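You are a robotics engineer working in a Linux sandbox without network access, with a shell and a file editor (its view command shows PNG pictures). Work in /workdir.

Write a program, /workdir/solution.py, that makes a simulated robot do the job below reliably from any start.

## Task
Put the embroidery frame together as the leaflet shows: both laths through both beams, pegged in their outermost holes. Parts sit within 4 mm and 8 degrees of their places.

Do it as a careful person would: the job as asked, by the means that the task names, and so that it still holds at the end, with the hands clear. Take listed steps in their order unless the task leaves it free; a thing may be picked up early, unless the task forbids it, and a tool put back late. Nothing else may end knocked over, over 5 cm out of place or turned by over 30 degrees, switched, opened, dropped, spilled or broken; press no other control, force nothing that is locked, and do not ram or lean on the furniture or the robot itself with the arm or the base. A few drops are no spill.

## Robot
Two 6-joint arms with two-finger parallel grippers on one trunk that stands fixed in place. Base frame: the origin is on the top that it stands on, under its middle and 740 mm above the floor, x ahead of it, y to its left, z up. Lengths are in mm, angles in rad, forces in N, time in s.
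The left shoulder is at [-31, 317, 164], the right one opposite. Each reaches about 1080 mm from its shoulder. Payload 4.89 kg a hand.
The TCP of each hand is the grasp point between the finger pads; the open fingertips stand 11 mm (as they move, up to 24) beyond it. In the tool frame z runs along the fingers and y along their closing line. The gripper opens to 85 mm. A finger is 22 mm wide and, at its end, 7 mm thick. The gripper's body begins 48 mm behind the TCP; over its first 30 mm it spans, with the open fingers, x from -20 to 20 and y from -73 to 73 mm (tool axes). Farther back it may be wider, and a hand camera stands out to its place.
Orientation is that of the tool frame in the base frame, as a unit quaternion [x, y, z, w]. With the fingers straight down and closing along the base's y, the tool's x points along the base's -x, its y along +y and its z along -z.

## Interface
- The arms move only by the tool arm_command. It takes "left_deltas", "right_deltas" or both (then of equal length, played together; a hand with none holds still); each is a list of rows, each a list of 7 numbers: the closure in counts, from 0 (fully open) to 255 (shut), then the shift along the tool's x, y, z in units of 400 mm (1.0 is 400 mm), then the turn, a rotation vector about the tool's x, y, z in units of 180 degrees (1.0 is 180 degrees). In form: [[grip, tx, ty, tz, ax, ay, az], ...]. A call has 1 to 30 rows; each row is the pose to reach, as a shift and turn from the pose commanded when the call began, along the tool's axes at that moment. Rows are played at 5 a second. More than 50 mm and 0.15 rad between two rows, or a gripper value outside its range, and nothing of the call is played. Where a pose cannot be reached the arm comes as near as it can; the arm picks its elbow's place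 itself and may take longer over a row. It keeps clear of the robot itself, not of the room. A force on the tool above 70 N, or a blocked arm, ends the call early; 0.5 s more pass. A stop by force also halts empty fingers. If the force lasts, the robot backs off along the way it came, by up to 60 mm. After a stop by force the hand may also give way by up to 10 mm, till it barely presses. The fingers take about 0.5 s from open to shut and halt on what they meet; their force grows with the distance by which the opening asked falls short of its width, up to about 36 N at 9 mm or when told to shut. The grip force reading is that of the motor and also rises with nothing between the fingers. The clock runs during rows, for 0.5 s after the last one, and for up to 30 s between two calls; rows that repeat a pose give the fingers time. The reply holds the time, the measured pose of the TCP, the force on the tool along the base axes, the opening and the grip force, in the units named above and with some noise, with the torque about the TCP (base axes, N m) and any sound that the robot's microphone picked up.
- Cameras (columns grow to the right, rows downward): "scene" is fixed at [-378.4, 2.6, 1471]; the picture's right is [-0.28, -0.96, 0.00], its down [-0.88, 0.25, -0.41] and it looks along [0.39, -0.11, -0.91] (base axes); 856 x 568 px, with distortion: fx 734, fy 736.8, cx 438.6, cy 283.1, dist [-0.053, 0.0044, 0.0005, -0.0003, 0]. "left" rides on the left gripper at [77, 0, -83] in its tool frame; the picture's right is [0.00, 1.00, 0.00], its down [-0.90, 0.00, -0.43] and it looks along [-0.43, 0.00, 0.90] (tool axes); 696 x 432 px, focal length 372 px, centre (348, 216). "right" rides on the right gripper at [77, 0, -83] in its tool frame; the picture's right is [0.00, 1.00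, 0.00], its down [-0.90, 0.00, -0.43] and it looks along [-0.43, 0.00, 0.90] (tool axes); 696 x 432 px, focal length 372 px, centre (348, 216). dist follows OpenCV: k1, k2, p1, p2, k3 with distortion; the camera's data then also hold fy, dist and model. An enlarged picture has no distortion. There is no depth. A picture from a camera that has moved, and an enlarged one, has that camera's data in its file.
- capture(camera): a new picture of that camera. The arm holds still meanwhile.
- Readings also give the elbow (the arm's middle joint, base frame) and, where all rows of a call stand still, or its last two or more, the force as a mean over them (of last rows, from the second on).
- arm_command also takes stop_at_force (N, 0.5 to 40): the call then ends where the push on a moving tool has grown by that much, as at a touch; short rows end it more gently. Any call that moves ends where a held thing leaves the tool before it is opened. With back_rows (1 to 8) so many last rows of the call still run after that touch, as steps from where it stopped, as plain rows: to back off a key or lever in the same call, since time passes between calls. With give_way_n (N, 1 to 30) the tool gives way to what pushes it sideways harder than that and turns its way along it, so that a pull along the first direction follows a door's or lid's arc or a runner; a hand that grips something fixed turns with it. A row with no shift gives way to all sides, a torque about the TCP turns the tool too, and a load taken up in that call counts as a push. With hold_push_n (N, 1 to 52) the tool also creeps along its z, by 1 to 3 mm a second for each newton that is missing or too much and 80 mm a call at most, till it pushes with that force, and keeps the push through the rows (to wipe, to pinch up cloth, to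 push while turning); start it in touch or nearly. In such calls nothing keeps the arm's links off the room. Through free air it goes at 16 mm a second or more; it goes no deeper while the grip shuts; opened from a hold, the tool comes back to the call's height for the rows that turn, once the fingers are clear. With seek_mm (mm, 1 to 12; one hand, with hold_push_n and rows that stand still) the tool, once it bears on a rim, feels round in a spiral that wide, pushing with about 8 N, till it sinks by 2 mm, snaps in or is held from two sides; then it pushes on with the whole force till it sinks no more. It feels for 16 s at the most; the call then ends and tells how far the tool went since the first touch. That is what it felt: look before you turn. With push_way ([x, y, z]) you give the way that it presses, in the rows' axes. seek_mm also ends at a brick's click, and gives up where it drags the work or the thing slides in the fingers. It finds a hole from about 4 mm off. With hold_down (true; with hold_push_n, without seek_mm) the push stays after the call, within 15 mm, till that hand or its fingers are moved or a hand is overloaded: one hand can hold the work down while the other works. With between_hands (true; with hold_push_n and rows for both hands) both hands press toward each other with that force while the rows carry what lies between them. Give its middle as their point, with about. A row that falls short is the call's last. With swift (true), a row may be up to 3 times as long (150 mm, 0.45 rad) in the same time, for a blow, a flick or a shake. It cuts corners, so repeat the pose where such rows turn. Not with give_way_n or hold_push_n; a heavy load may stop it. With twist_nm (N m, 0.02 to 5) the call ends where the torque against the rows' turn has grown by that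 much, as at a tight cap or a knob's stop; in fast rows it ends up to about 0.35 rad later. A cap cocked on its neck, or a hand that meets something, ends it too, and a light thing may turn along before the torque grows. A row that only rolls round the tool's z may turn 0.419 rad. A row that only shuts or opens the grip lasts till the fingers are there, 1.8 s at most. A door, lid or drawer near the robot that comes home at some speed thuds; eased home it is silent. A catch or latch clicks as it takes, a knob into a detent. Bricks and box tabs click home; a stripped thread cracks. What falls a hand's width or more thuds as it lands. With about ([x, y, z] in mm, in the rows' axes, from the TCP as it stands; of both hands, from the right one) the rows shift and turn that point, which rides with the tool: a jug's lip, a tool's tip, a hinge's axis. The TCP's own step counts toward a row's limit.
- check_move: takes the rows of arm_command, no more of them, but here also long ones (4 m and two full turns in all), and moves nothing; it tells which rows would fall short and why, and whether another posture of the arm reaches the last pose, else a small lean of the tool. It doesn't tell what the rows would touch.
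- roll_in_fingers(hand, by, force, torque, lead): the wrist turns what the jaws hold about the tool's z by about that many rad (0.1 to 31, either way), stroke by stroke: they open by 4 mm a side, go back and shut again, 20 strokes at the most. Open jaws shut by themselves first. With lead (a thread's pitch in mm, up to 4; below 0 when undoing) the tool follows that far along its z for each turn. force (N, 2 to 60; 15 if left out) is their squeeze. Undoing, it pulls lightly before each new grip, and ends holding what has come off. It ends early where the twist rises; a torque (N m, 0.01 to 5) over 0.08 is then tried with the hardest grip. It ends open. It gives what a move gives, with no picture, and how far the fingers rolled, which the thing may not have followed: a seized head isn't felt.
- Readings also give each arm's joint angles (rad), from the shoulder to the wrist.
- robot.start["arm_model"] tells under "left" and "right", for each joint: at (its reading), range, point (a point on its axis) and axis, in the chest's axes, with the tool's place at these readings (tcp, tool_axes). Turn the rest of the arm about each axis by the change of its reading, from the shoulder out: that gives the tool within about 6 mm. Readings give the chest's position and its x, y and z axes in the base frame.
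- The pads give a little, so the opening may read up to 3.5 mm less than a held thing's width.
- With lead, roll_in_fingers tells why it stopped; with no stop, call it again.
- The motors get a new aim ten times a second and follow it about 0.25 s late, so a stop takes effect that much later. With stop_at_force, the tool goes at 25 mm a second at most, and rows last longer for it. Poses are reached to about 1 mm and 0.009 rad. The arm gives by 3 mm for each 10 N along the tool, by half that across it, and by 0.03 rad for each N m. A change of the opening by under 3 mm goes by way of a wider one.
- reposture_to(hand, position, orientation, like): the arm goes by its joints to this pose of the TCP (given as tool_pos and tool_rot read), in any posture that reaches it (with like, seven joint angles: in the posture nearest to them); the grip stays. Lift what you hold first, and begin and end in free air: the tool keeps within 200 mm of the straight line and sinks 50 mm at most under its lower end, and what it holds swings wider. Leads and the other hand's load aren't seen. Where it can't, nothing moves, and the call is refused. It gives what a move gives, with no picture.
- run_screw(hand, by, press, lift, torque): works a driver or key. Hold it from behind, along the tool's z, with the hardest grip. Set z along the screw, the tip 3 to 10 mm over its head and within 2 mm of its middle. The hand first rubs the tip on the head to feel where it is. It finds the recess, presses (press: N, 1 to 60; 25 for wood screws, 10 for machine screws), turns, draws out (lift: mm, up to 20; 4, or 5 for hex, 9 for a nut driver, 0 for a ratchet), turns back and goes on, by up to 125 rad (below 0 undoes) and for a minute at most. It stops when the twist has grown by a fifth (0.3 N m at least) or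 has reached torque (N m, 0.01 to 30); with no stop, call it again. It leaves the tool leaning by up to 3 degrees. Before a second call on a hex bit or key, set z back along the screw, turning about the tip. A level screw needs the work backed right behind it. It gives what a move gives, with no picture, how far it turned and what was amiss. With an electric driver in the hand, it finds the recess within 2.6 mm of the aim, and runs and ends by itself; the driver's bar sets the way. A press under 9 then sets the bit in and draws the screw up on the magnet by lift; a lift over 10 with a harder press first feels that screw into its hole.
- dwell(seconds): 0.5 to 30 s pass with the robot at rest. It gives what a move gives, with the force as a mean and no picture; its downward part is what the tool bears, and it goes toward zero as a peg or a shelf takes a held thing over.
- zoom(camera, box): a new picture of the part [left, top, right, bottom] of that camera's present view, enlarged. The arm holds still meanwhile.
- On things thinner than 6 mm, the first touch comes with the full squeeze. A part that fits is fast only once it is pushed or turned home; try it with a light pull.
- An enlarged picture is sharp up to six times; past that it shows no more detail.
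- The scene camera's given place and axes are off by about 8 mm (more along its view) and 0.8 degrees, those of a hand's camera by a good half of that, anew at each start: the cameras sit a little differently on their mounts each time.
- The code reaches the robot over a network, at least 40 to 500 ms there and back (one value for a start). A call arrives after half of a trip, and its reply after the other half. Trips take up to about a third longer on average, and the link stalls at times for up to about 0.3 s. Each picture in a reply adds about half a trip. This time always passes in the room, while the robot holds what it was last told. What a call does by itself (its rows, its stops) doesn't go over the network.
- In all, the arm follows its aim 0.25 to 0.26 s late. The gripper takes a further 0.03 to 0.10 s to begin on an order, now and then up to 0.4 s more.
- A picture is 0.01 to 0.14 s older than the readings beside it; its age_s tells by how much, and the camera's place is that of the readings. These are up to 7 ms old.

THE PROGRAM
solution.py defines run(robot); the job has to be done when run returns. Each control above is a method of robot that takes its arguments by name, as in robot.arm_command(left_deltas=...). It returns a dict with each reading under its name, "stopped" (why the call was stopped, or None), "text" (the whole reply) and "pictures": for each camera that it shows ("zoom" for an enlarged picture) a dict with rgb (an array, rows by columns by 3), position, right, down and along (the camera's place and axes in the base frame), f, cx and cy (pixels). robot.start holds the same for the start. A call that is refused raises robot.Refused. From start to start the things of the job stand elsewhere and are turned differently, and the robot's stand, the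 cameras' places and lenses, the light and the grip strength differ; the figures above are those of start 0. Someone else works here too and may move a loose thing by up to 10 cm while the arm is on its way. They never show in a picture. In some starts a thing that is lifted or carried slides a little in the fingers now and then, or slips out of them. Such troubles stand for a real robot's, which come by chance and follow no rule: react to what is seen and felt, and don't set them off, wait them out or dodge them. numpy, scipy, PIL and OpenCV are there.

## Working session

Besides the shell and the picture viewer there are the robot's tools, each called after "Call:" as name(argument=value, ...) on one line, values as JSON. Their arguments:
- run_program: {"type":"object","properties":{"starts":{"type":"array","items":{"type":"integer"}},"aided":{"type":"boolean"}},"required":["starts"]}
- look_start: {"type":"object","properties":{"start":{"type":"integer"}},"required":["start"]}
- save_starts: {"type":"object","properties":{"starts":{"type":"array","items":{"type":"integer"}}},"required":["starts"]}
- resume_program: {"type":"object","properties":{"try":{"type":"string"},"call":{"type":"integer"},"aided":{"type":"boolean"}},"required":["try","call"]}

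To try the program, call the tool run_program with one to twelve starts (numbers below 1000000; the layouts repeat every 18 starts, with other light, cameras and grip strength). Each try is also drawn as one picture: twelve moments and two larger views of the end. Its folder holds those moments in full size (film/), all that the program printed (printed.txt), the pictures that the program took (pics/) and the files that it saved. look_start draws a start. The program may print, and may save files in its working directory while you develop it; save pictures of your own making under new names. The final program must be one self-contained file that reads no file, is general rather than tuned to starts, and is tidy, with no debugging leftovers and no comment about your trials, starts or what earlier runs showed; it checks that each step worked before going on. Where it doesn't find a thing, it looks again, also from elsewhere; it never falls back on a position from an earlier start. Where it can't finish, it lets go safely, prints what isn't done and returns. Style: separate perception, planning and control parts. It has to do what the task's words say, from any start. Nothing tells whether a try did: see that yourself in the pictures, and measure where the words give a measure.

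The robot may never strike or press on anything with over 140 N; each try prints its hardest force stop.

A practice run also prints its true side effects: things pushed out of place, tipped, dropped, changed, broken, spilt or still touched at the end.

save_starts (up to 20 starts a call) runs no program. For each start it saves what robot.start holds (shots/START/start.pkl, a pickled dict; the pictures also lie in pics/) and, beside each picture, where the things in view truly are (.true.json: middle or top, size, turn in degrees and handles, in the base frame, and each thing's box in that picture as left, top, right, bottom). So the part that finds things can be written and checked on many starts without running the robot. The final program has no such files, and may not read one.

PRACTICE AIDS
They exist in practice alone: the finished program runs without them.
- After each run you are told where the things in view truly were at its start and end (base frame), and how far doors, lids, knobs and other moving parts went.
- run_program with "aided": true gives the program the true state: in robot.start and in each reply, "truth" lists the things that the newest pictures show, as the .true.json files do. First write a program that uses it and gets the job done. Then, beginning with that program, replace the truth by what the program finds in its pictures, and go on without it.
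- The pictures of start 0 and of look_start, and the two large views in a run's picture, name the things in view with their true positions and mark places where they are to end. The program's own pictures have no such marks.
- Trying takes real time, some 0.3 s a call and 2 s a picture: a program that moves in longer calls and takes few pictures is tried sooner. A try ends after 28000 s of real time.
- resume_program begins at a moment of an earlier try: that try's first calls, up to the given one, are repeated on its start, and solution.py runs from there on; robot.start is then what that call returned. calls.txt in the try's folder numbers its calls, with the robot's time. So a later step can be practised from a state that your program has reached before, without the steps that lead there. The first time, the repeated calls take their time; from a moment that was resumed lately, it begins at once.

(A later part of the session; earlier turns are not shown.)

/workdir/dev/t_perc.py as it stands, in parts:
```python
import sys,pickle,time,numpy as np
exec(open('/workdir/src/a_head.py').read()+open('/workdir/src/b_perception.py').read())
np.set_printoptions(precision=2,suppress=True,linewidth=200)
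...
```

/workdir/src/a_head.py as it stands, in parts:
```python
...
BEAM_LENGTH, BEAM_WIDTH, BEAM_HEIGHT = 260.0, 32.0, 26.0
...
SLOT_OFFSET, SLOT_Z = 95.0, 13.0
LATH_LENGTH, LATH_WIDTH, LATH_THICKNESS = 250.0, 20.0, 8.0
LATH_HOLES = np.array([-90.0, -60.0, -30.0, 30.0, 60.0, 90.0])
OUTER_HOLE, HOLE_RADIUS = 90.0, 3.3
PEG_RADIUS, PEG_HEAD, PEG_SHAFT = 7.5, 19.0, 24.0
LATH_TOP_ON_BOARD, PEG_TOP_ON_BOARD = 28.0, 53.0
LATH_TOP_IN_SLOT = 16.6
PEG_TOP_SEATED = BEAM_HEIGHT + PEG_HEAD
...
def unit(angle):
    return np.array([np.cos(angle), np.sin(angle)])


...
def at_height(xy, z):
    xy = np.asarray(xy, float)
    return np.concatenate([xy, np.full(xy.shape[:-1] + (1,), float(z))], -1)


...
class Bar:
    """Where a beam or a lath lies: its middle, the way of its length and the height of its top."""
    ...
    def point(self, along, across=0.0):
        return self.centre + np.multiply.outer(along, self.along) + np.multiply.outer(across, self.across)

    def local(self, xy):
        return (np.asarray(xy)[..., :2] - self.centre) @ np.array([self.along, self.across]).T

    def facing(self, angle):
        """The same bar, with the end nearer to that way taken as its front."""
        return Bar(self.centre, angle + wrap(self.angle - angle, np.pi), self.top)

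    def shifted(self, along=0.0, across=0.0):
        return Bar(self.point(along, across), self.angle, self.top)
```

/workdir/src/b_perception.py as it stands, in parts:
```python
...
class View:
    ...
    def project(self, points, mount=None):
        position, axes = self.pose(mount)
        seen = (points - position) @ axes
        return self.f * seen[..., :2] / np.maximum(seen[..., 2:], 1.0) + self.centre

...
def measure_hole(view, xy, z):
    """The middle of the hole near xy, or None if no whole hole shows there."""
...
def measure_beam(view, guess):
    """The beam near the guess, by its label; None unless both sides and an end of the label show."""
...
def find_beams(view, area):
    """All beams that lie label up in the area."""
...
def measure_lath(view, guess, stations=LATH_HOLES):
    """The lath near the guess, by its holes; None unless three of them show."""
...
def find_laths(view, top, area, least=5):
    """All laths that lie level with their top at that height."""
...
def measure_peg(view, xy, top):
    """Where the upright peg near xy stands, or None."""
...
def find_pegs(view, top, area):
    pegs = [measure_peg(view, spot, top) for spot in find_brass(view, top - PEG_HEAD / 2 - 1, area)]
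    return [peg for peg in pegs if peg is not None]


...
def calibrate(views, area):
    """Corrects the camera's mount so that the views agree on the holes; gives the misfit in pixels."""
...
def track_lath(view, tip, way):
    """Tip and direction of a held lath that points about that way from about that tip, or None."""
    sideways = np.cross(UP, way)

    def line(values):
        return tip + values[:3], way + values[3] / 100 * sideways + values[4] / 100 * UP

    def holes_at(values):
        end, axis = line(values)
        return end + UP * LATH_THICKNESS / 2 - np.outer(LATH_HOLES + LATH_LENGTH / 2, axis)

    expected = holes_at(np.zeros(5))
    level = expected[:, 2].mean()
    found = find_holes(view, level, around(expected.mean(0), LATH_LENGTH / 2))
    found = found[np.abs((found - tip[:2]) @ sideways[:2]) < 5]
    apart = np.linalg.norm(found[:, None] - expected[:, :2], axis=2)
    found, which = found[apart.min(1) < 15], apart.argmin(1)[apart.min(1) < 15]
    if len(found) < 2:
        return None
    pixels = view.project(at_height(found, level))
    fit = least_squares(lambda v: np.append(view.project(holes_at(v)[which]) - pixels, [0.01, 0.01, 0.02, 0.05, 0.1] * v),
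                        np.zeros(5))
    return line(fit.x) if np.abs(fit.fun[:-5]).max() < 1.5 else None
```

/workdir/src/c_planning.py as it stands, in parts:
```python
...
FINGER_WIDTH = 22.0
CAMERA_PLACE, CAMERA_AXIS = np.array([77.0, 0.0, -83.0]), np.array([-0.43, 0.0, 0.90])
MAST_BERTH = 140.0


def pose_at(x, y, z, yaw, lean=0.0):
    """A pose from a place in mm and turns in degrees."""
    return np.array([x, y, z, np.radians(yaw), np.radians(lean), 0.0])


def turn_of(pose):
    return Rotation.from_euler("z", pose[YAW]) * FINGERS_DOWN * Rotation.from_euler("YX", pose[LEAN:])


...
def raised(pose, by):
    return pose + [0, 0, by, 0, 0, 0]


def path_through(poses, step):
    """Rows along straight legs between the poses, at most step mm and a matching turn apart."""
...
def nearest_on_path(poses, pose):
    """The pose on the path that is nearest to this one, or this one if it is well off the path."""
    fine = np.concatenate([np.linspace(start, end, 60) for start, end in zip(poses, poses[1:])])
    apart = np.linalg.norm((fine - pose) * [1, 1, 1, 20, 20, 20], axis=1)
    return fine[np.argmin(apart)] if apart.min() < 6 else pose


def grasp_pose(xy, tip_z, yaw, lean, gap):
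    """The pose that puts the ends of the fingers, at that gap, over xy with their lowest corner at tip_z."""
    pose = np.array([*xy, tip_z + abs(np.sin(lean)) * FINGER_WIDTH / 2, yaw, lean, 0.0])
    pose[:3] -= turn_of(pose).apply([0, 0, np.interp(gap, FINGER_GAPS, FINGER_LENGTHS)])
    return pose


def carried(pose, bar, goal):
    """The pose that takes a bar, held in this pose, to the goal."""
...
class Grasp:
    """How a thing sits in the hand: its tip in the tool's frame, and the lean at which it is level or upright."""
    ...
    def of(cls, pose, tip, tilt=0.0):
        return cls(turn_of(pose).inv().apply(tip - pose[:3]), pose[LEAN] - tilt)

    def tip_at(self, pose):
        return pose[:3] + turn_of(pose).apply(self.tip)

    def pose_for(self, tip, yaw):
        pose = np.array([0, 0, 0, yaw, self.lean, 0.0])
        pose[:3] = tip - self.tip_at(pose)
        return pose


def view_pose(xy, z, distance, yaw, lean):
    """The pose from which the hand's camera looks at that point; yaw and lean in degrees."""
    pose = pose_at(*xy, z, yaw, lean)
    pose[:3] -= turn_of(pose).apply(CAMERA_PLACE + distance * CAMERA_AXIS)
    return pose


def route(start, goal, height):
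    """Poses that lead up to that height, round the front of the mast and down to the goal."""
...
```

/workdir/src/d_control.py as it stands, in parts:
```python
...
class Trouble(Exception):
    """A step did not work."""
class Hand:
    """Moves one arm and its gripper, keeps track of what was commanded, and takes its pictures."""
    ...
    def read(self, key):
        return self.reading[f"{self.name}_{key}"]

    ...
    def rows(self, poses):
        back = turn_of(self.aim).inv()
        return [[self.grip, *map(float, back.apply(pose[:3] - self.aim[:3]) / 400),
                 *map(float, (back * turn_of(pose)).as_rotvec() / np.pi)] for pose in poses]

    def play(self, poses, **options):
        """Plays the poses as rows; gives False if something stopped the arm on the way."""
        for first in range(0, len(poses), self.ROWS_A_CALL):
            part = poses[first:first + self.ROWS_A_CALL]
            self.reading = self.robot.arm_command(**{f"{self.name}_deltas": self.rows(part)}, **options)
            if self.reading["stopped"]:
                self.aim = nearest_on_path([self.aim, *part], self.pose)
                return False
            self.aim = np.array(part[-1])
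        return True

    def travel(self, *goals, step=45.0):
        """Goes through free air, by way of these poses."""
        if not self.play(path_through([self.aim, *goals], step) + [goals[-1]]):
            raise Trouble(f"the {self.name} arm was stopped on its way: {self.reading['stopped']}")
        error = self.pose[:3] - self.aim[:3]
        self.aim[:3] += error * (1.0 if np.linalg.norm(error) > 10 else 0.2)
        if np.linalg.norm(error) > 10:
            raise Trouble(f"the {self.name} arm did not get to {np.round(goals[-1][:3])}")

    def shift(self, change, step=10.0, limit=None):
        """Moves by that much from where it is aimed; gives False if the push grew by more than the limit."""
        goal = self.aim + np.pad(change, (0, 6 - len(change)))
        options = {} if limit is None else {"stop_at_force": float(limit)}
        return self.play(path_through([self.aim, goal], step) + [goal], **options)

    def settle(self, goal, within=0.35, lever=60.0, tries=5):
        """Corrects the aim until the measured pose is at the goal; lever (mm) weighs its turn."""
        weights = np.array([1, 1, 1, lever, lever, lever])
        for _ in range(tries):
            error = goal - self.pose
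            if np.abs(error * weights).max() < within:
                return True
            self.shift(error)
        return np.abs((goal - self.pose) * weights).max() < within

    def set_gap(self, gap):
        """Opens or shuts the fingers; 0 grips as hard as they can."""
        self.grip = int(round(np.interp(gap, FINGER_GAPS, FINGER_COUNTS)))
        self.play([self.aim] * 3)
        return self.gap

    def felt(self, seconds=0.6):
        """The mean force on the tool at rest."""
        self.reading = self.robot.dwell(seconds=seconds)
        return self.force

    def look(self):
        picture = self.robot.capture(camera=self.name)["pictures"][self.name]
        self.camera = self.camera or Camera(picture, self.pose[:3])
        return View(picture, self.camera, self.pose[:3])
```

```bash
cd /workdir; python - <<'EOF'
p='src/b_perception.py'; s=open(p).read()
s=s.replace("""    fit = least_squares(lambda v: np.append(view.project(holes_at(v)[which]) - pixels, [0.01, 0.01, 0.02, 0.05, 0.1] * v),
                        np.zeros(5))
""","""    doubt = np.array([0.01, 0.01, 0.02, 0.1, 0.25])
    fit = least_squares(lambda v: np.append(view.project(holes_at(v)[which]) - pixels, doubt * v), np.zeros(5))
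""")
open(p,'w').write(s)

p='src/c_planning.py'; s=open(p).read()
s=s.replace("MAST_BERTH = 140.0\n",'''
# The work is done on the free table between the mast, the left arm's foot and the leaflet.
MAST_BERTH, LEFT_FOOT, LEFT_FOOT_BERTH = 140.0, np.array([60.0, 420.0]), 165.0
TABLE = (-100, 340, -340, 380)
PAIRING_PLACE = Bar(np.array([100.0, 157.0]), 0.0)
PEGGING_PLACE = Bar(np.array([135.0, 250.0]), 0.0)
LEFT_WAY_OUT = [(100, 150, 350, -90), (-60, 140, 350, -90), (-300, 250, 350, -90)]
SURVEY = [(190, -120, 260, 180, 5), (150, -100, 180, 90, 35), (120, -130, 90, 90, 15), (140, -170, 130, 0, 25),
          (150, -90, 200, 0, 25), (180, 100, 330, 0, 15), (150, 200, 200, 0, 25)]
BEAM_VIEWS = [(150, 200, 200, 0, 25), (200, 170, 280, 0, 25), (150, 120, 220, -45, 30), (200, 220, 200, 45, 30)]
LATH_VIEWS = [(160, -190, 150, 0, 25), (190, -150, 220, 0, 30), (150, -100, 180, 90, 35)]
PEG_VIEWS = [(108, -250, 120, 90, 32), (150, -200, 170, 90, 35), (70, -200, 150, 90, 35)]
THREADED_DEPTH = 1.5 * BEAM_WIDTH + LATH_LENGTH / 2 - OUTER_HOLE


@dataclass
class Threading:
    """How one lath goes in. The two beams lie side by side at the place, held by the left hand."""
    side: int
    place: Bar
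    hold_at: float
    hold_lean: float
    reach: float
    lean: float
    stroke: float
    way_round: list

    def lath_in(self, pair, depth):
        """The lath with its tip that deep in the slot."""
        centre = pair.point(self.side * SLOT_OFFSET, depth - BEAM_WIDTH - LATH_LENGTH / 2)
        return Bar(centre, pair.angle - np.pi / 2, LATH_TOP_IN_SLOT)


# Beside the mast the hand has room for short strokes only.
THREADINGS = [Threading(1, Bar(np.array([97.0, 167.0]), 0.0), -20, 0, 125, 30, 90, [(170, -110, -29)]),
              Threading(-1, Bar(np.array([121.0, 243.0]), np.radians(10)), 45, 22, 82, 25, 44,
                        [(150, -80, -45), (130, 60, -80)])]
''')
s+='''
def middle_of(first, second):
    return Bar((first.centre + second.centre) / 2, (first.angle + second.angle) / 2, first.top)


def lies_at(bar, goal, within):
    """Whether both ends of the bar are that near to the ends of the goal."""
    ends = np.array([-BEAM_LENGTH, BEAM_LENGTH]) / 2
    return np.linalg.norm(bar.point(ends) - goal.point(ends), axis=1).max() < within


def grip_station(beam, other):
    """Where along a beam the right hand can take it, as near its middle as there is room."""
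    for station in sorted(np.arange(-115.0, 116, 5), key=lambda s: abs(s + 10)):
        spot = beam.point(station)
        fingers = np.array([beam.point(station + s, t) for s in (-12, 12) for t in (-37, -24, 24, 37)])
        blocked = (np.abs(other.local(fingers)) < [BEAM_LENGTH / 2 + 2, BEAM_WIDTH / 2 + 2]).all(1).any()
        if np.linalg.norm(spot - LEFT_FOOT) > LEFT_FOOT_BERTH and np.linalg.norm(spot) > 110 and not blocked:
            return station
    return None

'''
open(p,'w').write(s)

p='src/d_control.py'; s=open(p).read()
a=s.index("    def play("); b=s.index("    def set_gap")
s=s[:a]+'''    def play(self, poses, **options):
        """Plays the poses as rows; gives False if the arm was stopped or fell short on the way."""
        for first in range(0, len(poses), self.ROWS_A_CALL):
            part = poses[first:first + self.ROWS_A_CALL]
            self.reading = self.robot.arm_command(**{f"{self.name}_deltas": self.rows(part)}, **options)
            if self.reading["stopped"] or self.off(part[-1]) > 8:
                log('STOP', self.name, fp(self.pose), 'for', fp(part[-1]), self.reading['stopped'], self.reading['text'].split('\\nt: ')[0][:300] if not self.reading['text'].startswith('t:') else self.reading['text'].split('chest axes')[-1][50:400])
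                self.aim = nearest_on_path([self.aim, *part], self.pose)
                return False
            self.aim = np.array(part[-1])
        return True

    def off(self, goal):
        """How far the tool is from that pose, in mm; a turn counts by what it does 60 mm away."""
        return np.abs((goal - self.pose) * [1, 1, 1, 60, 60, 60]).max()

    def travel(self, *goals, step=45.0):
        """Goes through free air, by way of these poses."""
        if not self.play(path_through([self.aim, *goals], step) + [goals[-1]]):
            raise Trouble(f"the {self.name} arm did not get to {np.round(goals[-1][:3])}")
        self.aim += 0.2 * (self.pose - self.aim)

    def go(self, goal, height=100.0, step=45.0):
        """Goes there over the top of the parts."""
        self.travel(*route(self.aim, goal, height), step=step)

    def shift(self, change, step=10.0, limit=None):
        """Moves by that much from where it is aimed; gives False if the push grew by more than the limit."""
        goal = self.aim + np.pad(change, (0, 6 - len(change)))
        options = {} if limit is None else {"stop_at_force": float(limit)}
        return self.play(path_through([self.aim, goal], step) + [goal], **options)

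    def settle(self, goal, within=0.5, tries=3):
        """Corrects the aim until the measured pose is at the goal."""
        for _ in range(tries):
            if self.off(goal) < within or not self.shift(goal - self.pose):
                break
        return self.off(goal)

    def lower_to(self, goal, above=28.0, within=0.8):
        """Comes straight down to the pose, feeling for anything in the way."""
        self.settle(raised(goal, above), 1.0, 2)
        if not self.shift([0, 0, goal[2] - self.pose[2]], limit=5) and self.pose[2] > goal[2] + 2:
            raise Trouble(f"the {self.name} hand met something on its way down")
        if self.settle(goal, within, 2) > 3:
            raise Trouble(f"the {self.name} hand did not come down to its place")

    def take(self, width):
        """Grips hard, and checks that a thing of that width is between the fingers."""
        self.set_gap(0)
        self.check_hold(width)

    def check_hold(self, width):
        if not -3.5 < self.gap - width < 2.5:
            raise Trouble(f"the {self.name} fingers are {self.gap:.0f} mm apart, not {width:.0f} mm")

    def leave(self, gap, rise=45.0):
        """Lets go and draws the fingers up."""
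        self.set_gap(gap)
        self.shift([0, 0, rise], step=20)

'''+s[b:]
open(p,'w').write(s)
EOF
cat > src/e_job.py <<'EOF'

class Assembly:
    """The job, step by step. Each step looks first, acts, and checks what came of it."""

    def __init__(self, robot):
        self.left, self.right = Hand(robot, "left"), Hand(robot, "right")
        self.pair = None
        self.beams = None

    # Looking

    def search(self, poses, finder, what):
        """What the finder gives from the first of these poses where it finds anything."""
        for pose in poses:
            try:
                self.right.go(pose)
            except Trouble:
                continue
            found = finder(self.right.look())
            if found is not None and len(found):
                return found
            log('NOT FOUND', what, fp(pose))
        raise Trouble(f"cannot find {what}")

    def survey(self):
        """Takes the left arm out of the way and calibrates the right hand's camera on the parts."""
        left, right = self.left, self.right
        left.travel(raised(left.aim, 350 - left.aim[2]), pose_at(220, 80, 350, -90), *(pose_at(*p) for p in LEFT_WAY_OUT))
        right.travel(raised(right.aim, 350 - right.aim[2]), pose_at(400, -420, 350, 45), pose_at(280, -150, 350, 90))
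        views = []
        for poses in (SURVEY, BEAM_VIEWS[1:] + LATH_VIEWS):
            for pose in poses:
                right.go(pose_at(*pose))
                views.append(right.look())
            misfit = calibrate(views, TABLE)
            log('cal', misfit, right.camera.mount)
            if misfit < 0.6:
                return
        raise Trouble("the hand camera's pictures do not agree with each other")

    def find_both_beams(self, near=None):
        """The nearer and the farther beam, as seen from the right."""
        def both(view):
            beams = [beam.facing(0) for beam in find_beams(view, TABLE)]
            return sorted(beams, key=lambda beam: beam.centre[1]) if len(beams) == 2 else None

        close = [] if near is None else [view_pose(near + [10, 0], BEAM_HEIGHT, 215, 0, 25)]
        self.beams = self.search(close + [pose_at(*p) for p in BEAM_VIEWS], both, "both beams")
        log('beams', *map(fb, self.beams), 'rel', self.beams[0].local(self.beams[1].centre), tr('beam'))
        return self.beams

    # The beams

    def slide_beam(self, beam, goal, station):
        """Takes a beam at that distance from its middle and slides it over the table to the goal."""
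        hand = self.right
        grip = grasp_pose(beam.point(station), 8, beam.angle, 0, BEAM_WIDTH)
        hand.set_gap(48)
        hand.go(raised(grip, 28))
        hand.lower_to(grip, within=2)
        hand.take(BEAM_WIDTH)
        held = measure_beam(hand.look(), beam)
        log('held', fb(held), fb(beam))
        if held is None and abs(station + 10) < 5:
            raise Trouble("the beam is not where it was")
        target = carried(hand.pose, held or beam, goal)
        if not hand.shift(target - hand.pose, step=15):
            raise Trouble("the beam does not slide")
        hand.settle(target, 0.6, 2)
        hand.leave(42)

    def push(self, spot, way, gap, length):
        """Pushes along the table with the edges of both fingers, from just before the spot."""
        hand = self.right
        start = grasp_pose(spot - (FINGER_WIDTH / 2 + 6) * way, 5, np.arctan2(-way[1], -way[0]), 0, gap)
        hand.set_gap(gap)
        hand.go(raised(start, 28), 80)
        hand.lower_to(start, within=2)
        hand.shift((6 + length) * way, limit=8)
        hand.travel(hand.aim - np.pad(5 * way, (0, 4)), raised(hand.aim, 45) - np.pad(5 * way, (0, 4)), step=20)

    def pair_beams(self):
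        """Lays the beams side by side with their ends flush, so that their slots line up."""
        focus = None
        for _ in range(12):
            near, far = self.find_both_beams(focus)
            along, across = near.local(far.centre)
            focus, pair = (near.centre + far.centre) / 2, middle_of(near, far)
            if not lies_at(far, near.shifted(0, 46), 22):
                beam, other = (far, near) if lies_at(near, PAIRING_PLACE, 12) else (near, far)
                goal = near.shifted(0, 58) if beam is far else PAIRING_PLACE
                station = grip_station(beam, other)
                if station is None:
                    raise Trouble("there is no room to take a beam")
                if beam is far and abs(station) > 30:
                    goal = goal.shifted(0, 12)
                self.slide_beam(beam, goal, station)
                focus = None if beam is near else near.point(0, 30)
            elif across > BEAM_WIDTH + 0.8 or abs(far.angle - near.angle) > 0.006:
                self.push(far.point(0, BEAM_WIDTH / 2), -near.across, 85, across - BEAM_WIDTH + 4)
            elif abs(along) > 0.6:
                self.push(pair.point(BEAM_LENGTH / 2 + abs(along) / 2), -pair.along, 25, abs(along) + 4)
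            else:
                self.pair = pair
                return
        raise Trouble("the beams do not come to lie side by side")

    def hold_pair(self, threading):
        """Takes both beams in the left hand and slides them to where the next lath goes in."""
        hand = self.left
        grip = grasp_pose(self.pair.point(threading.hold_at), 4, self.pair.angle, np.radians(threading.hold_lean), 64)
        self.right.go(pose_at(180, -120, 160, 0, 25))
        if hand.aim[2] > 300:
            hand.travel(*(pose_at(*p) for p in LEFT_WAY_OUT[1::-1]), pose_at(70, 160, 200, 0))
        else:
            hand.leave(85, 30)
        hand.travel(raised(grip, 28))
        hand.lower_to(grip, within=1.5)
        hand.take(2 * BEAM_WIDTH)
        if not lies_at(self.pair, threading.place, 12):
            self.slide_pair(threading.place)
            hand.set_gap(72)
            hand.take(2 * BEAM_WIDTH)

    def slide_pair(self, goal):
        if not self.left.shift(carried(self.left.pose, self.pair, goal) - self.left.pose, step=12):
            raise Trouble("the beams do not slide")
        self.pair = goal

    def park_left(self):
        hand = self.left
        if hand.aim[2] < 300:
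            self.right.go(pose_at(180, -120, 160, 0, 25))
            hand.leave(85)
            hand.travel(pose_at(hand.aim[0], 170, 200, 0), *(pose_at(*p) for p in LEFT_WAY_OUT))

    def sight_pair(self, threading):
        """Measures the held beams by the ends at which the lath goes in."""
        def by_holes(view):
            beams = [measure_beam(view, self.pair.shifted(0, k * BEAM_WIDTH / 2)) for k in (-1, 1)]
            if None in beams:
                return None
            holes = [measure_hole(view, beam.point(threading.side * SLOT_OFFSET), BEAM_HEIGHT) for beam in beams]
            log('sight', *map(fb, beams), holes, tr('beam'))
            if any(hole is None for hole in holes):
                return None
            return [Bar(hole, beam.angle).shifted(-threading.side * SLOT_OFFSET) for hole, beam in zip(holes, beams)]

        end, yaw = self.pair.point(threading.side * SLOT_OFFSET, -20), np.degrees(self.pair.angle) - 90
        poses = [view_pose(end, BEAM_HEIGHT, distance, yaw, lean) for distance, lean in ((190, 45), (230, 50), (200, 38))]
        near, far = self.search(poses, by_holes, "the ends of the beams")
        self.pair = middle_of(near, far)
        if abs(near.local(far.centre)[0]) > 1.2:
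            raise Trouble("the slots of the beams do not line up")

    # The laths

    def take_lath(self, threading):
        hand = self.right
        hand.set_gap(85)
        laths = self.search([pose_at(*p) for p in LATH_VIEWS], lambda view: find_laths(view, LATH_TOP_ON_BOARD, TABLE),
                            "a lath")
        lath = min(laths, key=lambda lath: lath.centre[1]).facing(0)
        grip = grasp_pose(lath.point(threading.reach - LATH_LENGTH / 2), 14, lath.angle, np.radians(threading.lean), 20)
        hand.set_gap(32)
        hand.travel(raised(grip, 25))
        hand.lower_to(grip, 25)
        hand.take(LATH_WIDTH)
        held = measure_lath(hand.look(), lath)
        log('lath', fb(lath), fb(held), fp(hand.pose - grip))
        if held is None:
            raise Trouble("the lath is not where it was")
        return Grasp.of(hand.pose, at_height(held.point(-LATH_LENGTH / 2), held.top - LATH_THICKNESS / 2))

    def check_lath(self, grasp):
        """How the lath sits in the fingers now."""
        hand = self.right
        hand.check_hold(LATH_WIDTH)
        way = turn_of(hand.pose).apply([np.cos(grasp.lean), 0, np.sin(grasp.lean)])
        seen = track_lath(hand.look(), grasp.tip_at(hand.pose), way)
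        if seen is None:
            raise Trouble("the lath does not show between the fingers")
        log('track', seen[0] - grasp.tip_at(hand.pose), (seen[1] - way) * 100)
        tilt = np.arcsin(seen[1][2]) - np.arcsin(way[2])
        return Grasp(Grasp.of(hand.pose, seen[0]).tip, grasp.lean - tilt)

    def thread_lath(self, threading):
        """Brings a lath from the board and starts it through both beams."""
        hand, pair = self.right, self.pair
        grasp = self.take_lath(threading)
        before = threading.lath_in(pair, -5)
        tip = at_height(before.point(-LATH_LENGTH / 2), SLOT_Z + 0.3)
        ready, lifted = grasp.pose_for(tip, before.angle), raised(hand.aim, 35)
        hand.travel(lifted, step=15)
        hand.travel(*(pose_at(x, y, lifted[2], yaw, threading.lean) for x, y, yaw in threading.way_round),
                    raised(ready, lifted[2] - ready[2]), raised(ready, 10), step=25)

        def depth():
            return pair.local(grasp.tip_at(hand.pose))[1] + BEAM_WIDTH

        for lift in (0.0, 1.2, -1.2, 2.4, -2.4):
            grasp = self.check_lath(grasp)
            ready = raised(grasp.pose_for(tip, before.angle), lift)
            hand.shift(ready - hand.pose, limit=5)
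            hand.settle(ready, 0.4)
            log('ready', fp(hand.pose - ready), grasp.tip_at(hand.pose) - tip)
            entered = hand.shift(pair.across * (12 - depth()), step=3, limit=4)
            log('enter', entered, depth(), grasp.tip_at(hand.pose)[2], hand.force)
            if entered:
                entered = hand.shift(pair.across * (min(threading.stroke, THREADED_DEPTH) - depth()), step=5, limit=8)
                log('through', entered, depth(), grasp.tip_at(hand.pose)[2], hand.force)
            if entered:
                hand.leave(32, 40)
                return depth()
            hand.shift(pair.across * (-5 - depth()), step=5)
        raise Trouble("the lath does not go into its slot")

    def sight_lath(self, threading, depth):
        """The lath that sticks out of the slot by about so much."""
        guess = threading.lath_in(self.pair, depth)

        def by_holes(view):
            outside = LATH_HOLES[LATH_HOLES + LATH_LENGTH / 2 > depth + 8]
            lath = measure_lath(view, Bar(guess.centre, guess.angle, guess.top - 0.6), outside)
            return lath and [lath]

        spot, yaw = self.pair.point(threading.side * SLOT_OFFSET, -85), np.degrees(guess.angle)
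        poses = [view_pose(spot, guess.top, distance, yaw, lean) for distance, lean in ((170, 25), (200, 15))]
        return self.search(poses, by_holes, "the lath in its slot")[0]

    def set_lath(self, threading, depth):
        """Slides the lath until its outermost hole lies under the hole of the far beam."""
        hand = self.right
        for _ in range(4):
            lath = self.sight_lath(threading, depth)
            depth = self.pair.local(lath.point(-LATH_LENGTH / 2))[1] + BEAM_WIDTH
            log('depth', depth, fb(lath), tr('lath'))
            if abs(THREADED_DEPTH - depth) < 0.9:
                return
            spot = lath.point(depth + 40 + min(max(THREADED_DEPTH - depth, 0), 45) - LATH_LENGTH / 2)
            grip = grasp_pose(spot, 4, lath.angle, np.radians(threading.lean), 20)
            hand.travel(raised(grip, 25))
            hand.lower_to(grip, 25)
            hand.take(LATH_WIDTH)
            start = hand.pose
            goal = start - np.pad(lath.along * (THREADED_DEPTH - depth), (0, 4))
            if hand.shift(goal - start, step=5, limit=8):
                hand.settle(goal, 0.5, 2)
            depth -= (hand.pose - start)[:2] @ lath.along
            log('stroke', depth, hand.force)
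            hand.leave(32, 40)
        raise Trouble("the lath does not come to its depth")

    def fit_lath(self, threading):
        self.hold_pair(threading)
        self.sight_pair(threading)
        self.set_lath(threading, self.thread_lath(threading))

    # The pegs

    def take_peg(self):
        hand = self.right
        hand.set_gap(85)
        hand.go(pose_at(150, -150, 150, 90, 30))
        pegs = self.search([pose_at(*p) for p in PEG_VIEWS], lambda view: find_pegs(view, PEG_TOP_ON_BOARD, (-100, 340, -380, -60)), "a peg")
        peg = max(pegs, key=lambda peg: peg[0])
        grip = grasp_pose(peg + [0, -4], 36, np.pi / 2, np.radians(30), 15)
        hand.set_gap(30)
        hand.travel(raised(grip, 25))
        hand.lower_to(grip, 25)
        hand.take(2 * PEG_RADIUS)
        held = measure_peg(hand.look(), peg, PEG_TOP_ON_BOARD)
        log('peg', peg, held, fp(hand.pose - grip), tr('peg'))
        grasp = Grasp.of(hand.pose, at_height(peg, PEG_TOP_ON_BOARD - PEG_HEAD - PEG_SHAFT))
        grasp.tip[1] = 0.0
        hand.shift([0, 0, 32], step=6)
        log('lifted', hand.force, hand.gap)
        return grasp

    def fit_peg(self, which, side):
        hand, beam = self.right, self.beams[which]
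        grasp = self.take_peg()
        hole, yaw = beam.point(side * SLOT_OFFSET), 0.0
        hand.go(pose_at(150, -150, 120, 90, 30), 110, 30)
        hand.go(grasp.pose_for(at_height(hole + 22 * unit(yaw), 42), yaw), 110, 30)
        hand.check_hold(2 * PEG_RADIUS)
        view = hand.look()
        seen, tip = measure_hole(view, hole, BEAM_HEIGHT), grasp.tip_at(hand.pose)
        inhand = measure_peg(view, tip[:2], tip[2] + 43)
        log('hole', seen, hole, 'in hand', None if inhand is None else inhand - tip[:2])
        hole = hole if seen is None else seen
        ready = grasp.pose_for(at_height(hole, 30), yaw)
        hand.travel(ready, step=15)
        hand.settle(ready, 0.4, 4)
        rest = hand.felt()
        for _ in range(7):
            free = hand.shift([0, 0, -4.2], step=2, limit=8)
            log('   in', free, grasp.tip_at(hand.pose) - at_height(hole, 0), hand.force - rest)
            if not free:
                break
        hand.leave(30, 40)
        log('seated', measure_peg(hand.look(), hole, PEG_TOP_SEATED), hole, tr('peg'))

    def part_beams(self):
        hand = self.right
        near, far = self.find_both_beams(self.pair.centre)
        hand.set_gap(0)
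        press = grasp_pose(near.point(0, -3), BEAM_HEIGHT + 0.5, near.angle, 0, 0)
        hand.go(raised(press, 5))
        rest = hand.felt()
        log(hand.shift([0, 0, -9], step=1.5, limit=3), hand.felt() - rest, fp(hand.pose - press))
        hand.play(path_through([hand.aim, hand.aim - np.pad(36 * near.across, (0, 4))], 4), hold_push_n=7)
        log('dragged', hand.force - rest, fp(hand.pose - press))
        hand.aim = hand.pose
        hand.shift([0, 0, 50], step=20)

    def spread(self):
        for _ in range(4):
            near, far = self.find_both_beams()
            goal = far.shifted(0, -2 * OUTER_HOLE)
            if lies_at(near, goal, 1.2):
                return
            self.slide_beam(near, goal, -10)


def run(robot):
    robot = spy(robot)
    job = Assembly(robot)
    job.survey()
    job.pair_beams()
    for threading in THREADINGS:
        mark('lath', job)
        job.fit_lath(threading)
    mark('pegging', job)
    job.right.go(pose_at(180, -120, 160, 0, 25))
    job.slide_pair(PEGGING_PLACE)
    job.park_left()
    job.find_both_beams(job.pair.centre)
    for side in (1, -1):
        mark('peg', job)
        job.fit_peg(1, side)
    mark('part', job)
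    job.part_beams()
    job.spread()
    for side in (1, -1):
        mark('peg', job)
        job.fit_peg(0, side)
    job.find_both_beams()
EOF
cat > dev/dbg.py <<'EOF'

import pickle,time
np.set_printoptions(precision=2,suppress=True,linewidth=220)
class Spy:
    def __init__(s,r): s._r=r; s.start=r.start; s.Refused=r.Refused; s.n=0; s.truth=None; s.t=0; s.pics=[]
    def __getattr__(s,k):
        f=getattr(s._r,k)
        def g(**kw):
            o=f(**kw); s.n+=1; s.t=o.get('t',s.t)
            if 'truth' in o: s.truth=o['truth']
            if 'thud' in o['text'] or 'sound' in o['text'] or 'heard' in o['text']: log('SOUND',[l for l in o['text'].split('\n') if 'thud' in l or 'sound' in l or 'heard' in l])
            return o
        return g
SPY=[None]
def spy(robot):
    SPY[0]=Spy(robot); return SPY[0]
def log(*a): print('#%d %.0fs'%(SPY[0].n,SPY[0].t),*a)
def fb(b): return None if b is None else '(%.2f %.2f %.2fd z%.1f)'%(*b.centre,np.degrees(b.angle),b.top)
def fp(p): return '[%.2f %.2f %.2f | %.2f %.2f %.2f]'%(*p[:3],*np.degrees(p[3:]))
def tr(name):
    T=SPY[0].truth or []
    T=T['things'] if isinstance(T,dict) else T
    return ' '.join('<%.0f %.0f %.0f y%.0f t%.0f>'%(*t['centre'],t['yaw'],t['tilt']) for t in T if name in t['name'] and 'board' not in t['name'])
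def plain(v):
    if isinstance(v,np.ndarray): return ('A',v.tolist())
    if isinstance(v,(Bar,Grasp,Camera,Hand)): return (type(v).__name__,{k:plain(x) for k,x in vars(v).items() if k not in('robot','reading')})
    if isinstance(v,(list,tuple)): return ('L',[plain(x) for x in v])
    if isinstance(v,dict): return ('D',[(plain(k),plain(x)) for k,x in v.items()])
    if isinstance(v,(np.floating,np.integer)): return v.item()
    return v if v is None or isinstance(v,(int,float,str,bool)) else None
def rich(v,robot):
    if not isinstance(v,tuple): return v
    k,x=v
    if k=='A': return np.array(x)
    if k=='L': return [rich(e,robot) for e in x]
    if k=='D': return {(tuple(rich(a,robot)) if isinstance(a,tuple) else a):rich(b,robot) for a,b in x}
    o=object.__new__(globals()[k]); vars(o).update({n:rich(e,robot) for n,e in x.items()})
    if k=='Hand': o.robot,o.reading=robot,robot.start
    return o
def mark(name,job):
    log('MARK',name); open('marks.txt','a').write(repr((SPY[0].n,name,{k:plain(v) for k,v in vars(job).items()}))+'\n')
def restore(robot,state):
    robot=spy(robot); robot.n=state[0]; job=Assembly(robot); vars(job).update({k:rich(v,robot) for k,v in state[2].items()}); return job
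def chk(H,p):
    try: t=H.robot.check_move(**{H.name+'_deltas':H.rows([p])})['text']
    except H.robot.Refused as e: t='REFUSED '+str(e)
    return t
def ok(H,p):
    t=chk(H,p); return 'Y' if 'every row is in reach' in t else 'b' if "robot's body" in t else 'o' if 'other arm' in t else '?'
EOF
cat > mk.sh <<'EOF'
#!/bin/sh
# development build; ./mk.sh RUN CALL FILE builds a resume script
cd /workdir; cat src/a_head.py src/b_perception.py src/c_planning.py src/d_control.py src/e_job.py dev/dbg.py > solution.py
if [ -n "$1" ]; then echo "STATE=$(grep "^($2," runs/$1/marks.txt | tail -1)" >> solution.py; cat $3 >> solution.py; fi
python -c "import solution"
EOF
./mk.sh
```

```text
(no output)
```

Call:
run_program(starts=[9,16], aided=true)

```text
start 9: the program crashed; ended at 157 s after 87 calls; force stops 0; side effects: frame beam a is still touched; frame beam b is still touched; picture: runs/026_start9/film.png
truly, at the start (base frame, mm): frame beam middle [99.0, 138.0, 13.0], turned -95.0 degrees; frame beam middle [92.0, 261.0, 13.0], turned -63.0 degrees; frame lath middle [108.0, -161.0, 24.0], turned -92.0 degrees; frame lath middle [106.0, -213.0, 24.0], turned -92.0 degrees; brass peg middle [29.0, -268.0, 32.0], turned 88.0 degrees; brass peg middle [79.0, -270.0, 32.0], turned 88.0 degrees; brass peg middle [129.0, -271.0, 32.0], turned 88.0 degrees; brass peg middle [179.0, -273.0, 32.0], turned 88.0 degrees; frame leaflet middle [408.0, 32.0, 133.0], turned -90.0 degrees; yellow t-shirt middle [322.0, -444.0, 9.0], its own corners (two of the hem, then the upper outer ends) [[388.0, -323.0, 2.0], [381.0, -324.0, 16.0], [459.0, -425.0, 9.0], [468.0, -435.0, 10.0]], the middle of its top edge [226.0, -347.0, 23.0], 32% lying open
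truly, at the end (base frame, mm): frame beam middle [119.0, 216.0, 13.0], turned -82.0 degrees; frame beam middle [114.0, 248.0, 13.0], turned -82.0 degrees; frame lath middle [108.0, -161.0, 24.0], turned -92.0 degrees; frame lath middle [220.0, 172.0, 12.0], turned -172.0 degrees; brass peg middle [29.0, -268.0, 32.0], turned 88.0 degrees; brass peg middle [79.0, -270.0, 32.0], turned 88.0 degrees; brass peg middle [129.0, -271.0, 32.0], turned 88.0 degrees; brass peg middle [179.0, -273.0, 32.0], turned 88.0 degrees; lath board middle [106.0, -216.0, 17.0], turned -92.0 degrees; frame leaflet middle [408.0, 32.0, 133.0], turned -90.0 degrees; pink scarf middle [345.0, 508.0, 18.0], its own corners [[384.0, 483.0, 1.0], [445.0, 590.0, 1.0], [250.0, 601.0, 1.0], [215.0, 441.0, 1.0]], 37% lying open; yellow t-shirt middle [322.0, -444.0, 9.0], its own corners (two of the hem, then the upper outer ends) [[388.0, -323.0, 2.0], [381.0, -324.0, 16.0], [459.0, -425.0, 9.0], [468.0, -435.0, 10.0]], the middle of its top edge [226.0, -347.0, 23.0], 32% lying open
#16 31s cal 0.1181983482956866 [ 2.13 -8.11 -0.58 -0.01  0.   -0.01]
#18 34s beams (99.11 138.54 -5.29d z26.0) (92.50 261.29 26.71d z26.0) rel [-17.9  121.62] <99 138 13 y-95 t0> <92 261 13 y-63 t0>
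#24 43s held (99.46 138.56 -5.35d z26.0) (99.11 138.54 -5.29d z26.0)
#29 49s beams (99.84 156.72 0.02d z26.0) (92.58 261.05 26.70d z26.0) rel [ -7.23 104.33] <100 157 13 y-90 t0> <92 261 13 y-63 t0>
#35 57s held (92.29 261.60 26.63d z26.0) (92.58 261.05 26.70d z26.0)
#41 66s beams (100.03 156.82 -0.03d z26.0) (100.15 214.95 -0.12d z26.0) rel [ 0.09 58.13] <100 157 13 y-90 t0> <100 215 13 y-90 t0>
#49 82s beams (99.83 152.75 -0.27d z26.0) (99.91 184.78 -0.25d z26.0) rel [-0.07 32.03] <100 153 13 y-90 t0> <100 185 13 y-90 t0>
#49 82s MARK lath
#58 106s sight (99.77 152.19 -0.22d z26.0) (99.82 184.10 -0.20d z26.0) [array([194.6 , 151.79]), array([194.68, 183.78])] <100 152 13 y-90 t0> <100 184 13 y-90 t0>
#66 117s lath (105.89 -212.41 -2.16d z28.0) (105.88 -211.94 -2.17d z28.0) [-0.14 0.26 -0.38 | 0.32 -0.20 -0.22]
#69 123s track [ 0.18 -0.09 -0.38] [ 0.57 -0.   -0.03]
#73 128s ready [-0.82 -0.64 0.06 | 0.01 -0.07 -0.20] [-0.57 -0.67 -0.11]
#74 130s enter True 11.63614962223265 12.88757962768312 [ 0.6 -1.2  0.1]
#75 134s through True 82.08226222776818 12.86392819225832 [-0.2 -0.1 -1.2]
#79 138s depth 82.44794221255533 (193.49 93.24 -90.58d z16.0) <108 -161 24 y-92 t0> <193 93 12 y179 t1>
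#79 138s MARK lath
#87 157s STOP left [166.60 239.20 23.90 | 8.34 21.95 -0.22] for [172.74 252.69 19.87 | 9.64 21.88 0.04] None 0.0, 1.0]]
Traceback (most recent call last):
  File "solution.py", line 1028, in run
    job.fit_lath(threading)
    ~~~~~~~~~~~~^^^^^^^^^^^
  File "solution.py", line 950, in fit_lath
    self.hold_pair(threading)
    ~~~~~~~~~~~~~~^^^^^^^^^^^
  File "solution.py", line 816, in hold_pair
    self.slide_pair(threading.place)
    ~~~~~~~~~~~~~~~^^^^^^^^^^^^^^^^^
  File "solution.py", line 822, in slide_pair
    raise Trouble("the beams do not slide")
<run_path>.Trouble: the beams do not slide

start 16: the program crashed; ended at 160 s after 88 calls; force stops 0; side effects: frame beam a is still touched; frame beam b is still touched; picture: runs/026_start16/film.png
truly, at the start (base frame, mm): frame beam middle [71.0, 129.0, 13.0], turned -68.0 degrees; frame beam middle [146.0, 304.0, 13.0], turned -102.0 degrees; frame lath middle [108.0, -160.0, 24.0], turned -90.0 degrees; frame lath middle [108.0, -212.0, 24.0], turned -90.0 degrees; brass peg middle [33.0, -270.0, 32.0], turned 90.0 degrees; brass peg middle [83.0, -270.0, 32.0], turned 90.0 degrees; brass peg middle [133.0, -270.0, 32.0], turned 90.0 degrees; brass peg middle [183.0, -270.0, 32.0], turned 90.0 degrees; frame leaflet middle [457.0, 65.0, 133.0], turned -80.0 degrees; yellow t-shirt middle [322.0, -444.0, 9.0], its own corners (two of the hem, then the upper outer ends) [[388.0, -323.0, 2.0], [381.0, -324.0, 16.0], [459.0, -425.0, 9.0], [468.0, -435.0, 10.0]], the middle of its top edge [226.0, -347.0, 23.0], 32% lying open
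truly, at the end (base frame, mm): frame beam middle [119.0, 217.0, 13.0], turned -81.0 degrees; frame beam middle [114.0, 248.0, 13.0], turned -81.0 degrees; frame lath middle [108.0, -160.0, 24.0], turned -90.0 degrees; frame lath middle [222.0, 174.0, 12.0], turned -171.0 degrees; brass peg middle [33.0, -270.0, 32.0], turned 90.0 degrees; brass peg middle [83.0, -270.0, 32.0], turned 90.0 degrees; brass peg middle [133.0, -270.0, 32.0], turned 90.0 degrees; brass peg middle [183.0, -270.0, 32.0], turned 90.0 degrees; lath board middle [108.0, -215.0, 17.0], turned -90.0 degrees; pink scarf middle [345.0, 508.0, 18.0], its own corners [[384.0, 483.0, 1.0], [445.0, 590.0, 1.0], [250.0, 601.0, 1.0], [215.0, 441.0, 1.0]], 37% lying open; frame leaflet middle [457.0, 65.0, 133.0], turned -80.0 degrees; peg board middle [198.0, 240.0, -332.0], turned -90.0 degrees; yellow t-shirt middle [322.0, -444.0, 9.0], its own corners (two of the hem, then the upper outer ends) [[388.0, -323.0, 2.0], [381.0, -324.0, 16.0], [459.0, -425.0, 9.0], [468.0, -435.0, 10.0]], the middle of its top edge [226.0, -347.0, 23.0], 32% lying open
#16 30s cal 0.1821948160615095 [ 1.54 -3.9   1.96  0.   -0.   -0.  ]
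#18 34s beams (71.13 129.40 22.09d z26.0) (145.54 303.86 -12.45d z26.0) rel [134.56 133.67] <71 129 13 y-68 t0> <146 304 13 y-102 t0>
#23 41s held (71.53 129.80 22.10d z26.0) (71.13 129.40 22.09d z26.0)
#28 48s beams (99.57 156.96 0.16d z26.0) (145.80 303.85 -12.43d z26.0) rel [ 46.63 146.76] <100 157 13 y-90 t0> <146 304 13 y-102 t0>
#33 55s held None (145.80 303.85 -12.43d z26.0)
#38 62s beams (99.60 157.01 0.14d z26.0) (100.08 214.65 -0.07d z26.0) rel [ 0.62 57.64] <100 157 13 y-90 t0> <100 215 13 y-90 t0>
#45 77s beams (99.80 152.53 0.13d z26.0) (100.72 184.45 0.09d z26.0) rel [ 0.99 31.92] <100 153 13 y-90 t0> <100 185 13 y-90 t0>
#52 88s beams (96.32 152.61 0.00d z26.0) (96.09 184.59 -0.02d z26.0) rel [-0.23 31.98] <96 152 13 y-90 t0> <96 184 13 y-90 t0>
#52 88s MARK lath
#61 111s sight (95.94 152.34 0.12d z26.0) (95.91 184.23 0.11d z26.0) [array([190.73, 152.59]), array([190.79, 184.36])] <96 153 13 y-90 t0> <96 185 13 y-90 t0>
#69 123s lath (108.08 -211.68 0.07d z28.0) (108.27 -211.63 0.09d z28.0) [0.16 -0.23 0.12 | 0.05 -0.09 -0.03]
#72 129s track [ 0.05 -0.1  -0.51] [0.12 0.   0.07]
#74 131s ready [0.29 0.05 -0.20 | 0.05 -0.13 -0.29] [ 0.6   0.01 -0.5 ]
#75 133s enter True 11.483472118636936 12.807703828720015 [ 0.4 -0.5 -0.1]
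#76 137s through True 83.38392948423903 12.907703828720013 [-0.4  0.2 -0.3]
#80 141s depth 83.85599251378551 (191.15 95.33 -89.92d z16.0) <108 -160 24 y-90 t0> <191 95 12 y180 t1>
#80 141s MARK lath
#88 160s STOP left [168.10 240.30 24.70 | 8.66 22.08 -0.05] for [172.20 252.43 19.75 | 9.96 21.79 0.21] None 0.0, 1.0]]
Traceback (most recent call last):
  File "solution.py", line 1028, in run
    job.fit_lath(threading)
    ~~~~~~~~~~~~^^^^^^^^^^^
  File "solution.py", line 950, in fit_lath
    self.hold_pair(threading)
    ~~~~~~~~~~~~~~^^^^^^^^^^^
  File "solution.py", line 816, in hold_pair
    self.slide_pair(threading.place)
    ~~~~~~~~~~~~~~~^^^^^^^^^^^^^^^^^
  File "solution.py", line 822, in slide_pair
    raise Trouble("the beams do not slide")
<run_path>.Trouble: the beams do not slide
```

```bash
cd /workdir; python - <<'EOF'
p='src/c_planning.py'; s=open(p).read()
s=s.replace("np.radians(10)), 45, 22, 82, 25, 44,","np.radians(10)), 60, 26, 78, 28, 42,")
open(p,'w').write(s)
p='src/e_job.py'; s=open(p).read()
a=s.index("def run(robot)")
s=s[:a]+'''    def clear_for_pegs(self):
        self.right.go(pose_at(180, -120, 160, 0, 25))
        self.slide_pair(PEGGING_PLACE)
        self.park_left()
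        self.find_both_beams(self.pair.centre)

    def steps(self):
        return [(self.survey,), (self.pair_beams,), (self.fit_lath, THREADINGS[0]), (self.fit_lath, THREADINGS[1]),
                (self.clear_for_pegs,), (self.fit_peg, 1, 1), (self.fit_peg, 1, -1), (self.part_beams,), (self.spread,),
                (self.fit_peg, 0, 1), (self.fit_peg, 0, -1), (self.find_both_beams,)]

    def work(self, first=0):
        for number, (step, *arguments) in list(enumerate(self.steps()))[first:]:
            mark(number, self)
            step(*arguments)


def run(robot):
    robot = spy(robot)
    Assembly(robot).work()
'''
s=s.replace("            self.slide_beam(near, goal, -10)\n\n\n","            self.slide_beam(near, goal, -10)\n\n")
open(p,'w').write(s)
p='src/d_control.py'; s=open(p).read()
a=s.index(", self.reading['text'].split"); b=s.index("\n",a)
s=s[:a]+")"+s[b:]
open(p,'w').write(s)
EOF
cat > dev/r3.py <<'EOF'
def run(robot): restore(robot,STATE).work(3)
EOF
cat > dev/r.py <<'EOF'
def run(robot): restore(robot,STATE).work(STATE[1])
EOF
./mk.sh 026_start16 80 dev/r3.py
```

```text
(no output)
```

Call:
resume_program(try="026_start16", call=80, aided=true)

```text
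start 16: the program crashed; ended at 247 s after 63 calls; force stops 0; side effects: none; picture: runs/027_start16/film.png
truly, at the start (base frame, mm): frame beam middle [71.0, 129.0, 13.0], turned -68.0 degrees; frame beam middle [146.0, 304.0, 13.0], turned -102.0 degrees; frame lath middle [108.0, -160.0, 24.0], turned -90.0 degrees; frame lath middle [108.0, -212.0, 24.0], turned -90.0 degrees; brass peg middle [33.0, -270.0, 32.0], turned 90.0 degrees; brass peg middle [83.0, -270.0, 32.0], turned 90.0 degrees; brass peg middle [133.0, -270.0, 32.0], turned 90.0 degrees; brass peg middle [183.0, -270.0, 32.0], turned 90.0 degrees; frame leaflet middle [457.0, 65.0, 133.0], turned -80.0 degrees; yellow t-shirt middle [322.0, -444.0, 9.0], its own corners (two of the hem, then the upper outer ends) [[388.0, -323.0, 2.0], [381.0, -324.0, 16.0], [459.0, -425.0, 9.0], [468.0, -435.0, 10.0]], the middle of its top edge [226.0, -347.0, 23.0], 32% lying open
truly, at the end (base frame, mm): frame beam middle [135.0, 236.0, 13.0], turned -91.0 degrees; frame beam middle [136.0, 268.0, 13.0], turned -91.0 degrees; frame lath middle [40.0, 175.0, 12.0], turned 180.0 degrees; frame lath middle [229.0, 177.0, 12.0], turned 179.0 degrees; brass peg middle [33.0, -270.0, 32.0], turned 90.0 degrees; brass peg middle [83.0, -270.0, 32.0], turned 90.0 degrees; brass peg middle [133.0, -270.0, 32.0], turned 90.0 degrees; brass peg middle [183.0, -270.0, 32.0], turned 90.0 degrees; lath board middle [108.0, -215.0, 17.0], turned -90.0 degrees; frame leaflet middle [457.0, 65.0, 133.0], turned -80.0 degrees; yellow t-shirt middle [322.0, -444.0, 9.0], its own corners (two of the hem, then the upper outer ends) [[388.0, -323.0, 2.0], [381.0, -324.0, 16.0], [459.0, -425.0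, 9.0], [468.0, -435.0, 10.0]], the middle of its top edge [226.0, -347.0, 23.0], 32% lying open
 [-0.09 -0.16 -0.32] [0.21 0.04 0.  ]
#107 194s ready [0.18 -0.61 0.28 | 0.13 0.06 -0.16] [ 0.13 -0.6   0.38]
#108 196s enter True 11.568037144590278 13.165547788577367 [ 0.8 -0.2 -0.2]
#109 198s through True 43.364661426311386 13.165547788577367 [ 0.6 -0.4 -1.3]
#113 202s depth 44.01000137114893 (44.23 115.24 -80.26d z16.0) <44 115 10 y-170 t2> <226 188 12 y-170 t1>
#117 209s STOP right [41.70 129.60 31.40 | -80.25 27.74 -0.24] for [39.17 144.55 30.90 | -80.21 28.02 -0.03] stopped in row 7 (right hand): the force on the tool changed by as much as was asked; the commanded pose now lies on the row's line, as far along as the tool got
#117 209s stroke 67.45373931941779 [ 0.5 -0.2  1.5]
#121 213s depth 67.29047876158916 (40.51 138.22 -80.41d z16.0) <40 138 11 y-170 t1> <225 188 12 y-171 t1>
#125 218s STOP right [40.60 140.00 31.40 | -80.70 27.73 -0.12] for [39.25 144.50 30.82 | -80.37 27.95 -0.02] stopped in row 5 (right hand): the force on the tool changed by as much as was asked; the commanded pose now lies on the row's line, as far along as the tool got
#125 218s stroke 78.76441383701416 [-0.7 -0.1  0.2]
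#129 222s depth 79.32995995190811 (38.84 150.15 -80.41d z16.0) <39 150 12 y-170 t1> <224 188 12 y-171 t1>
#133 228s stroke 83.09486450028716 [-1.2  1.1  0.2]
#137 232s depth 83.03378139017968 (38.33 153.82 -80.23d z16.0) <38 154 12 y-170 t1> <224 188 12 y-171 t1>
#137 232s MARK 4
#143 247s STOP left [-295.00 257.30 362.00 | -91.14 0.64 0.65] for [-300.00 250.00 350.00 | -90.00 0.00 0.00] None
Traceback (most recent call last):
  File "solution.py", line 1090, in run
    def run(robot): restore(robot,STATE).work(3)
                    ~~~~~~~~~~~~~~~~~~~~~~~~~^^^
  File "solution.py", line 1034, in work
    step(*arguments)
    ~~~~^^^^^^^^^^^^
  File "solution.py", line 1023, in clear_for_pegs
    self.park_left()
    ~~~~~~~~~~~~~~^^
  File "solution.py", line 830, in park_left
    hand.travel(pose_at(hand.aim[0], 170, 200, 0), *(pose_at(*p) for p in LEFT_WAY_OUT))
    ~~~~~~~~~~~^^^^^^^^^^^^^^^^^^^^^^^^^^^^^^^^^^^^^^^^^^^^^^^^^^^^^^^^^^^^^^^^^^^^^^^^^
  File "solution.py", line 637, in travel
    raise Trouble(f"the {self.name} arm did not get to {np.round(goals[-1][:3])}")
<run_path>.Trouble: the left arm did not get to [-300.  250.  350.]
```

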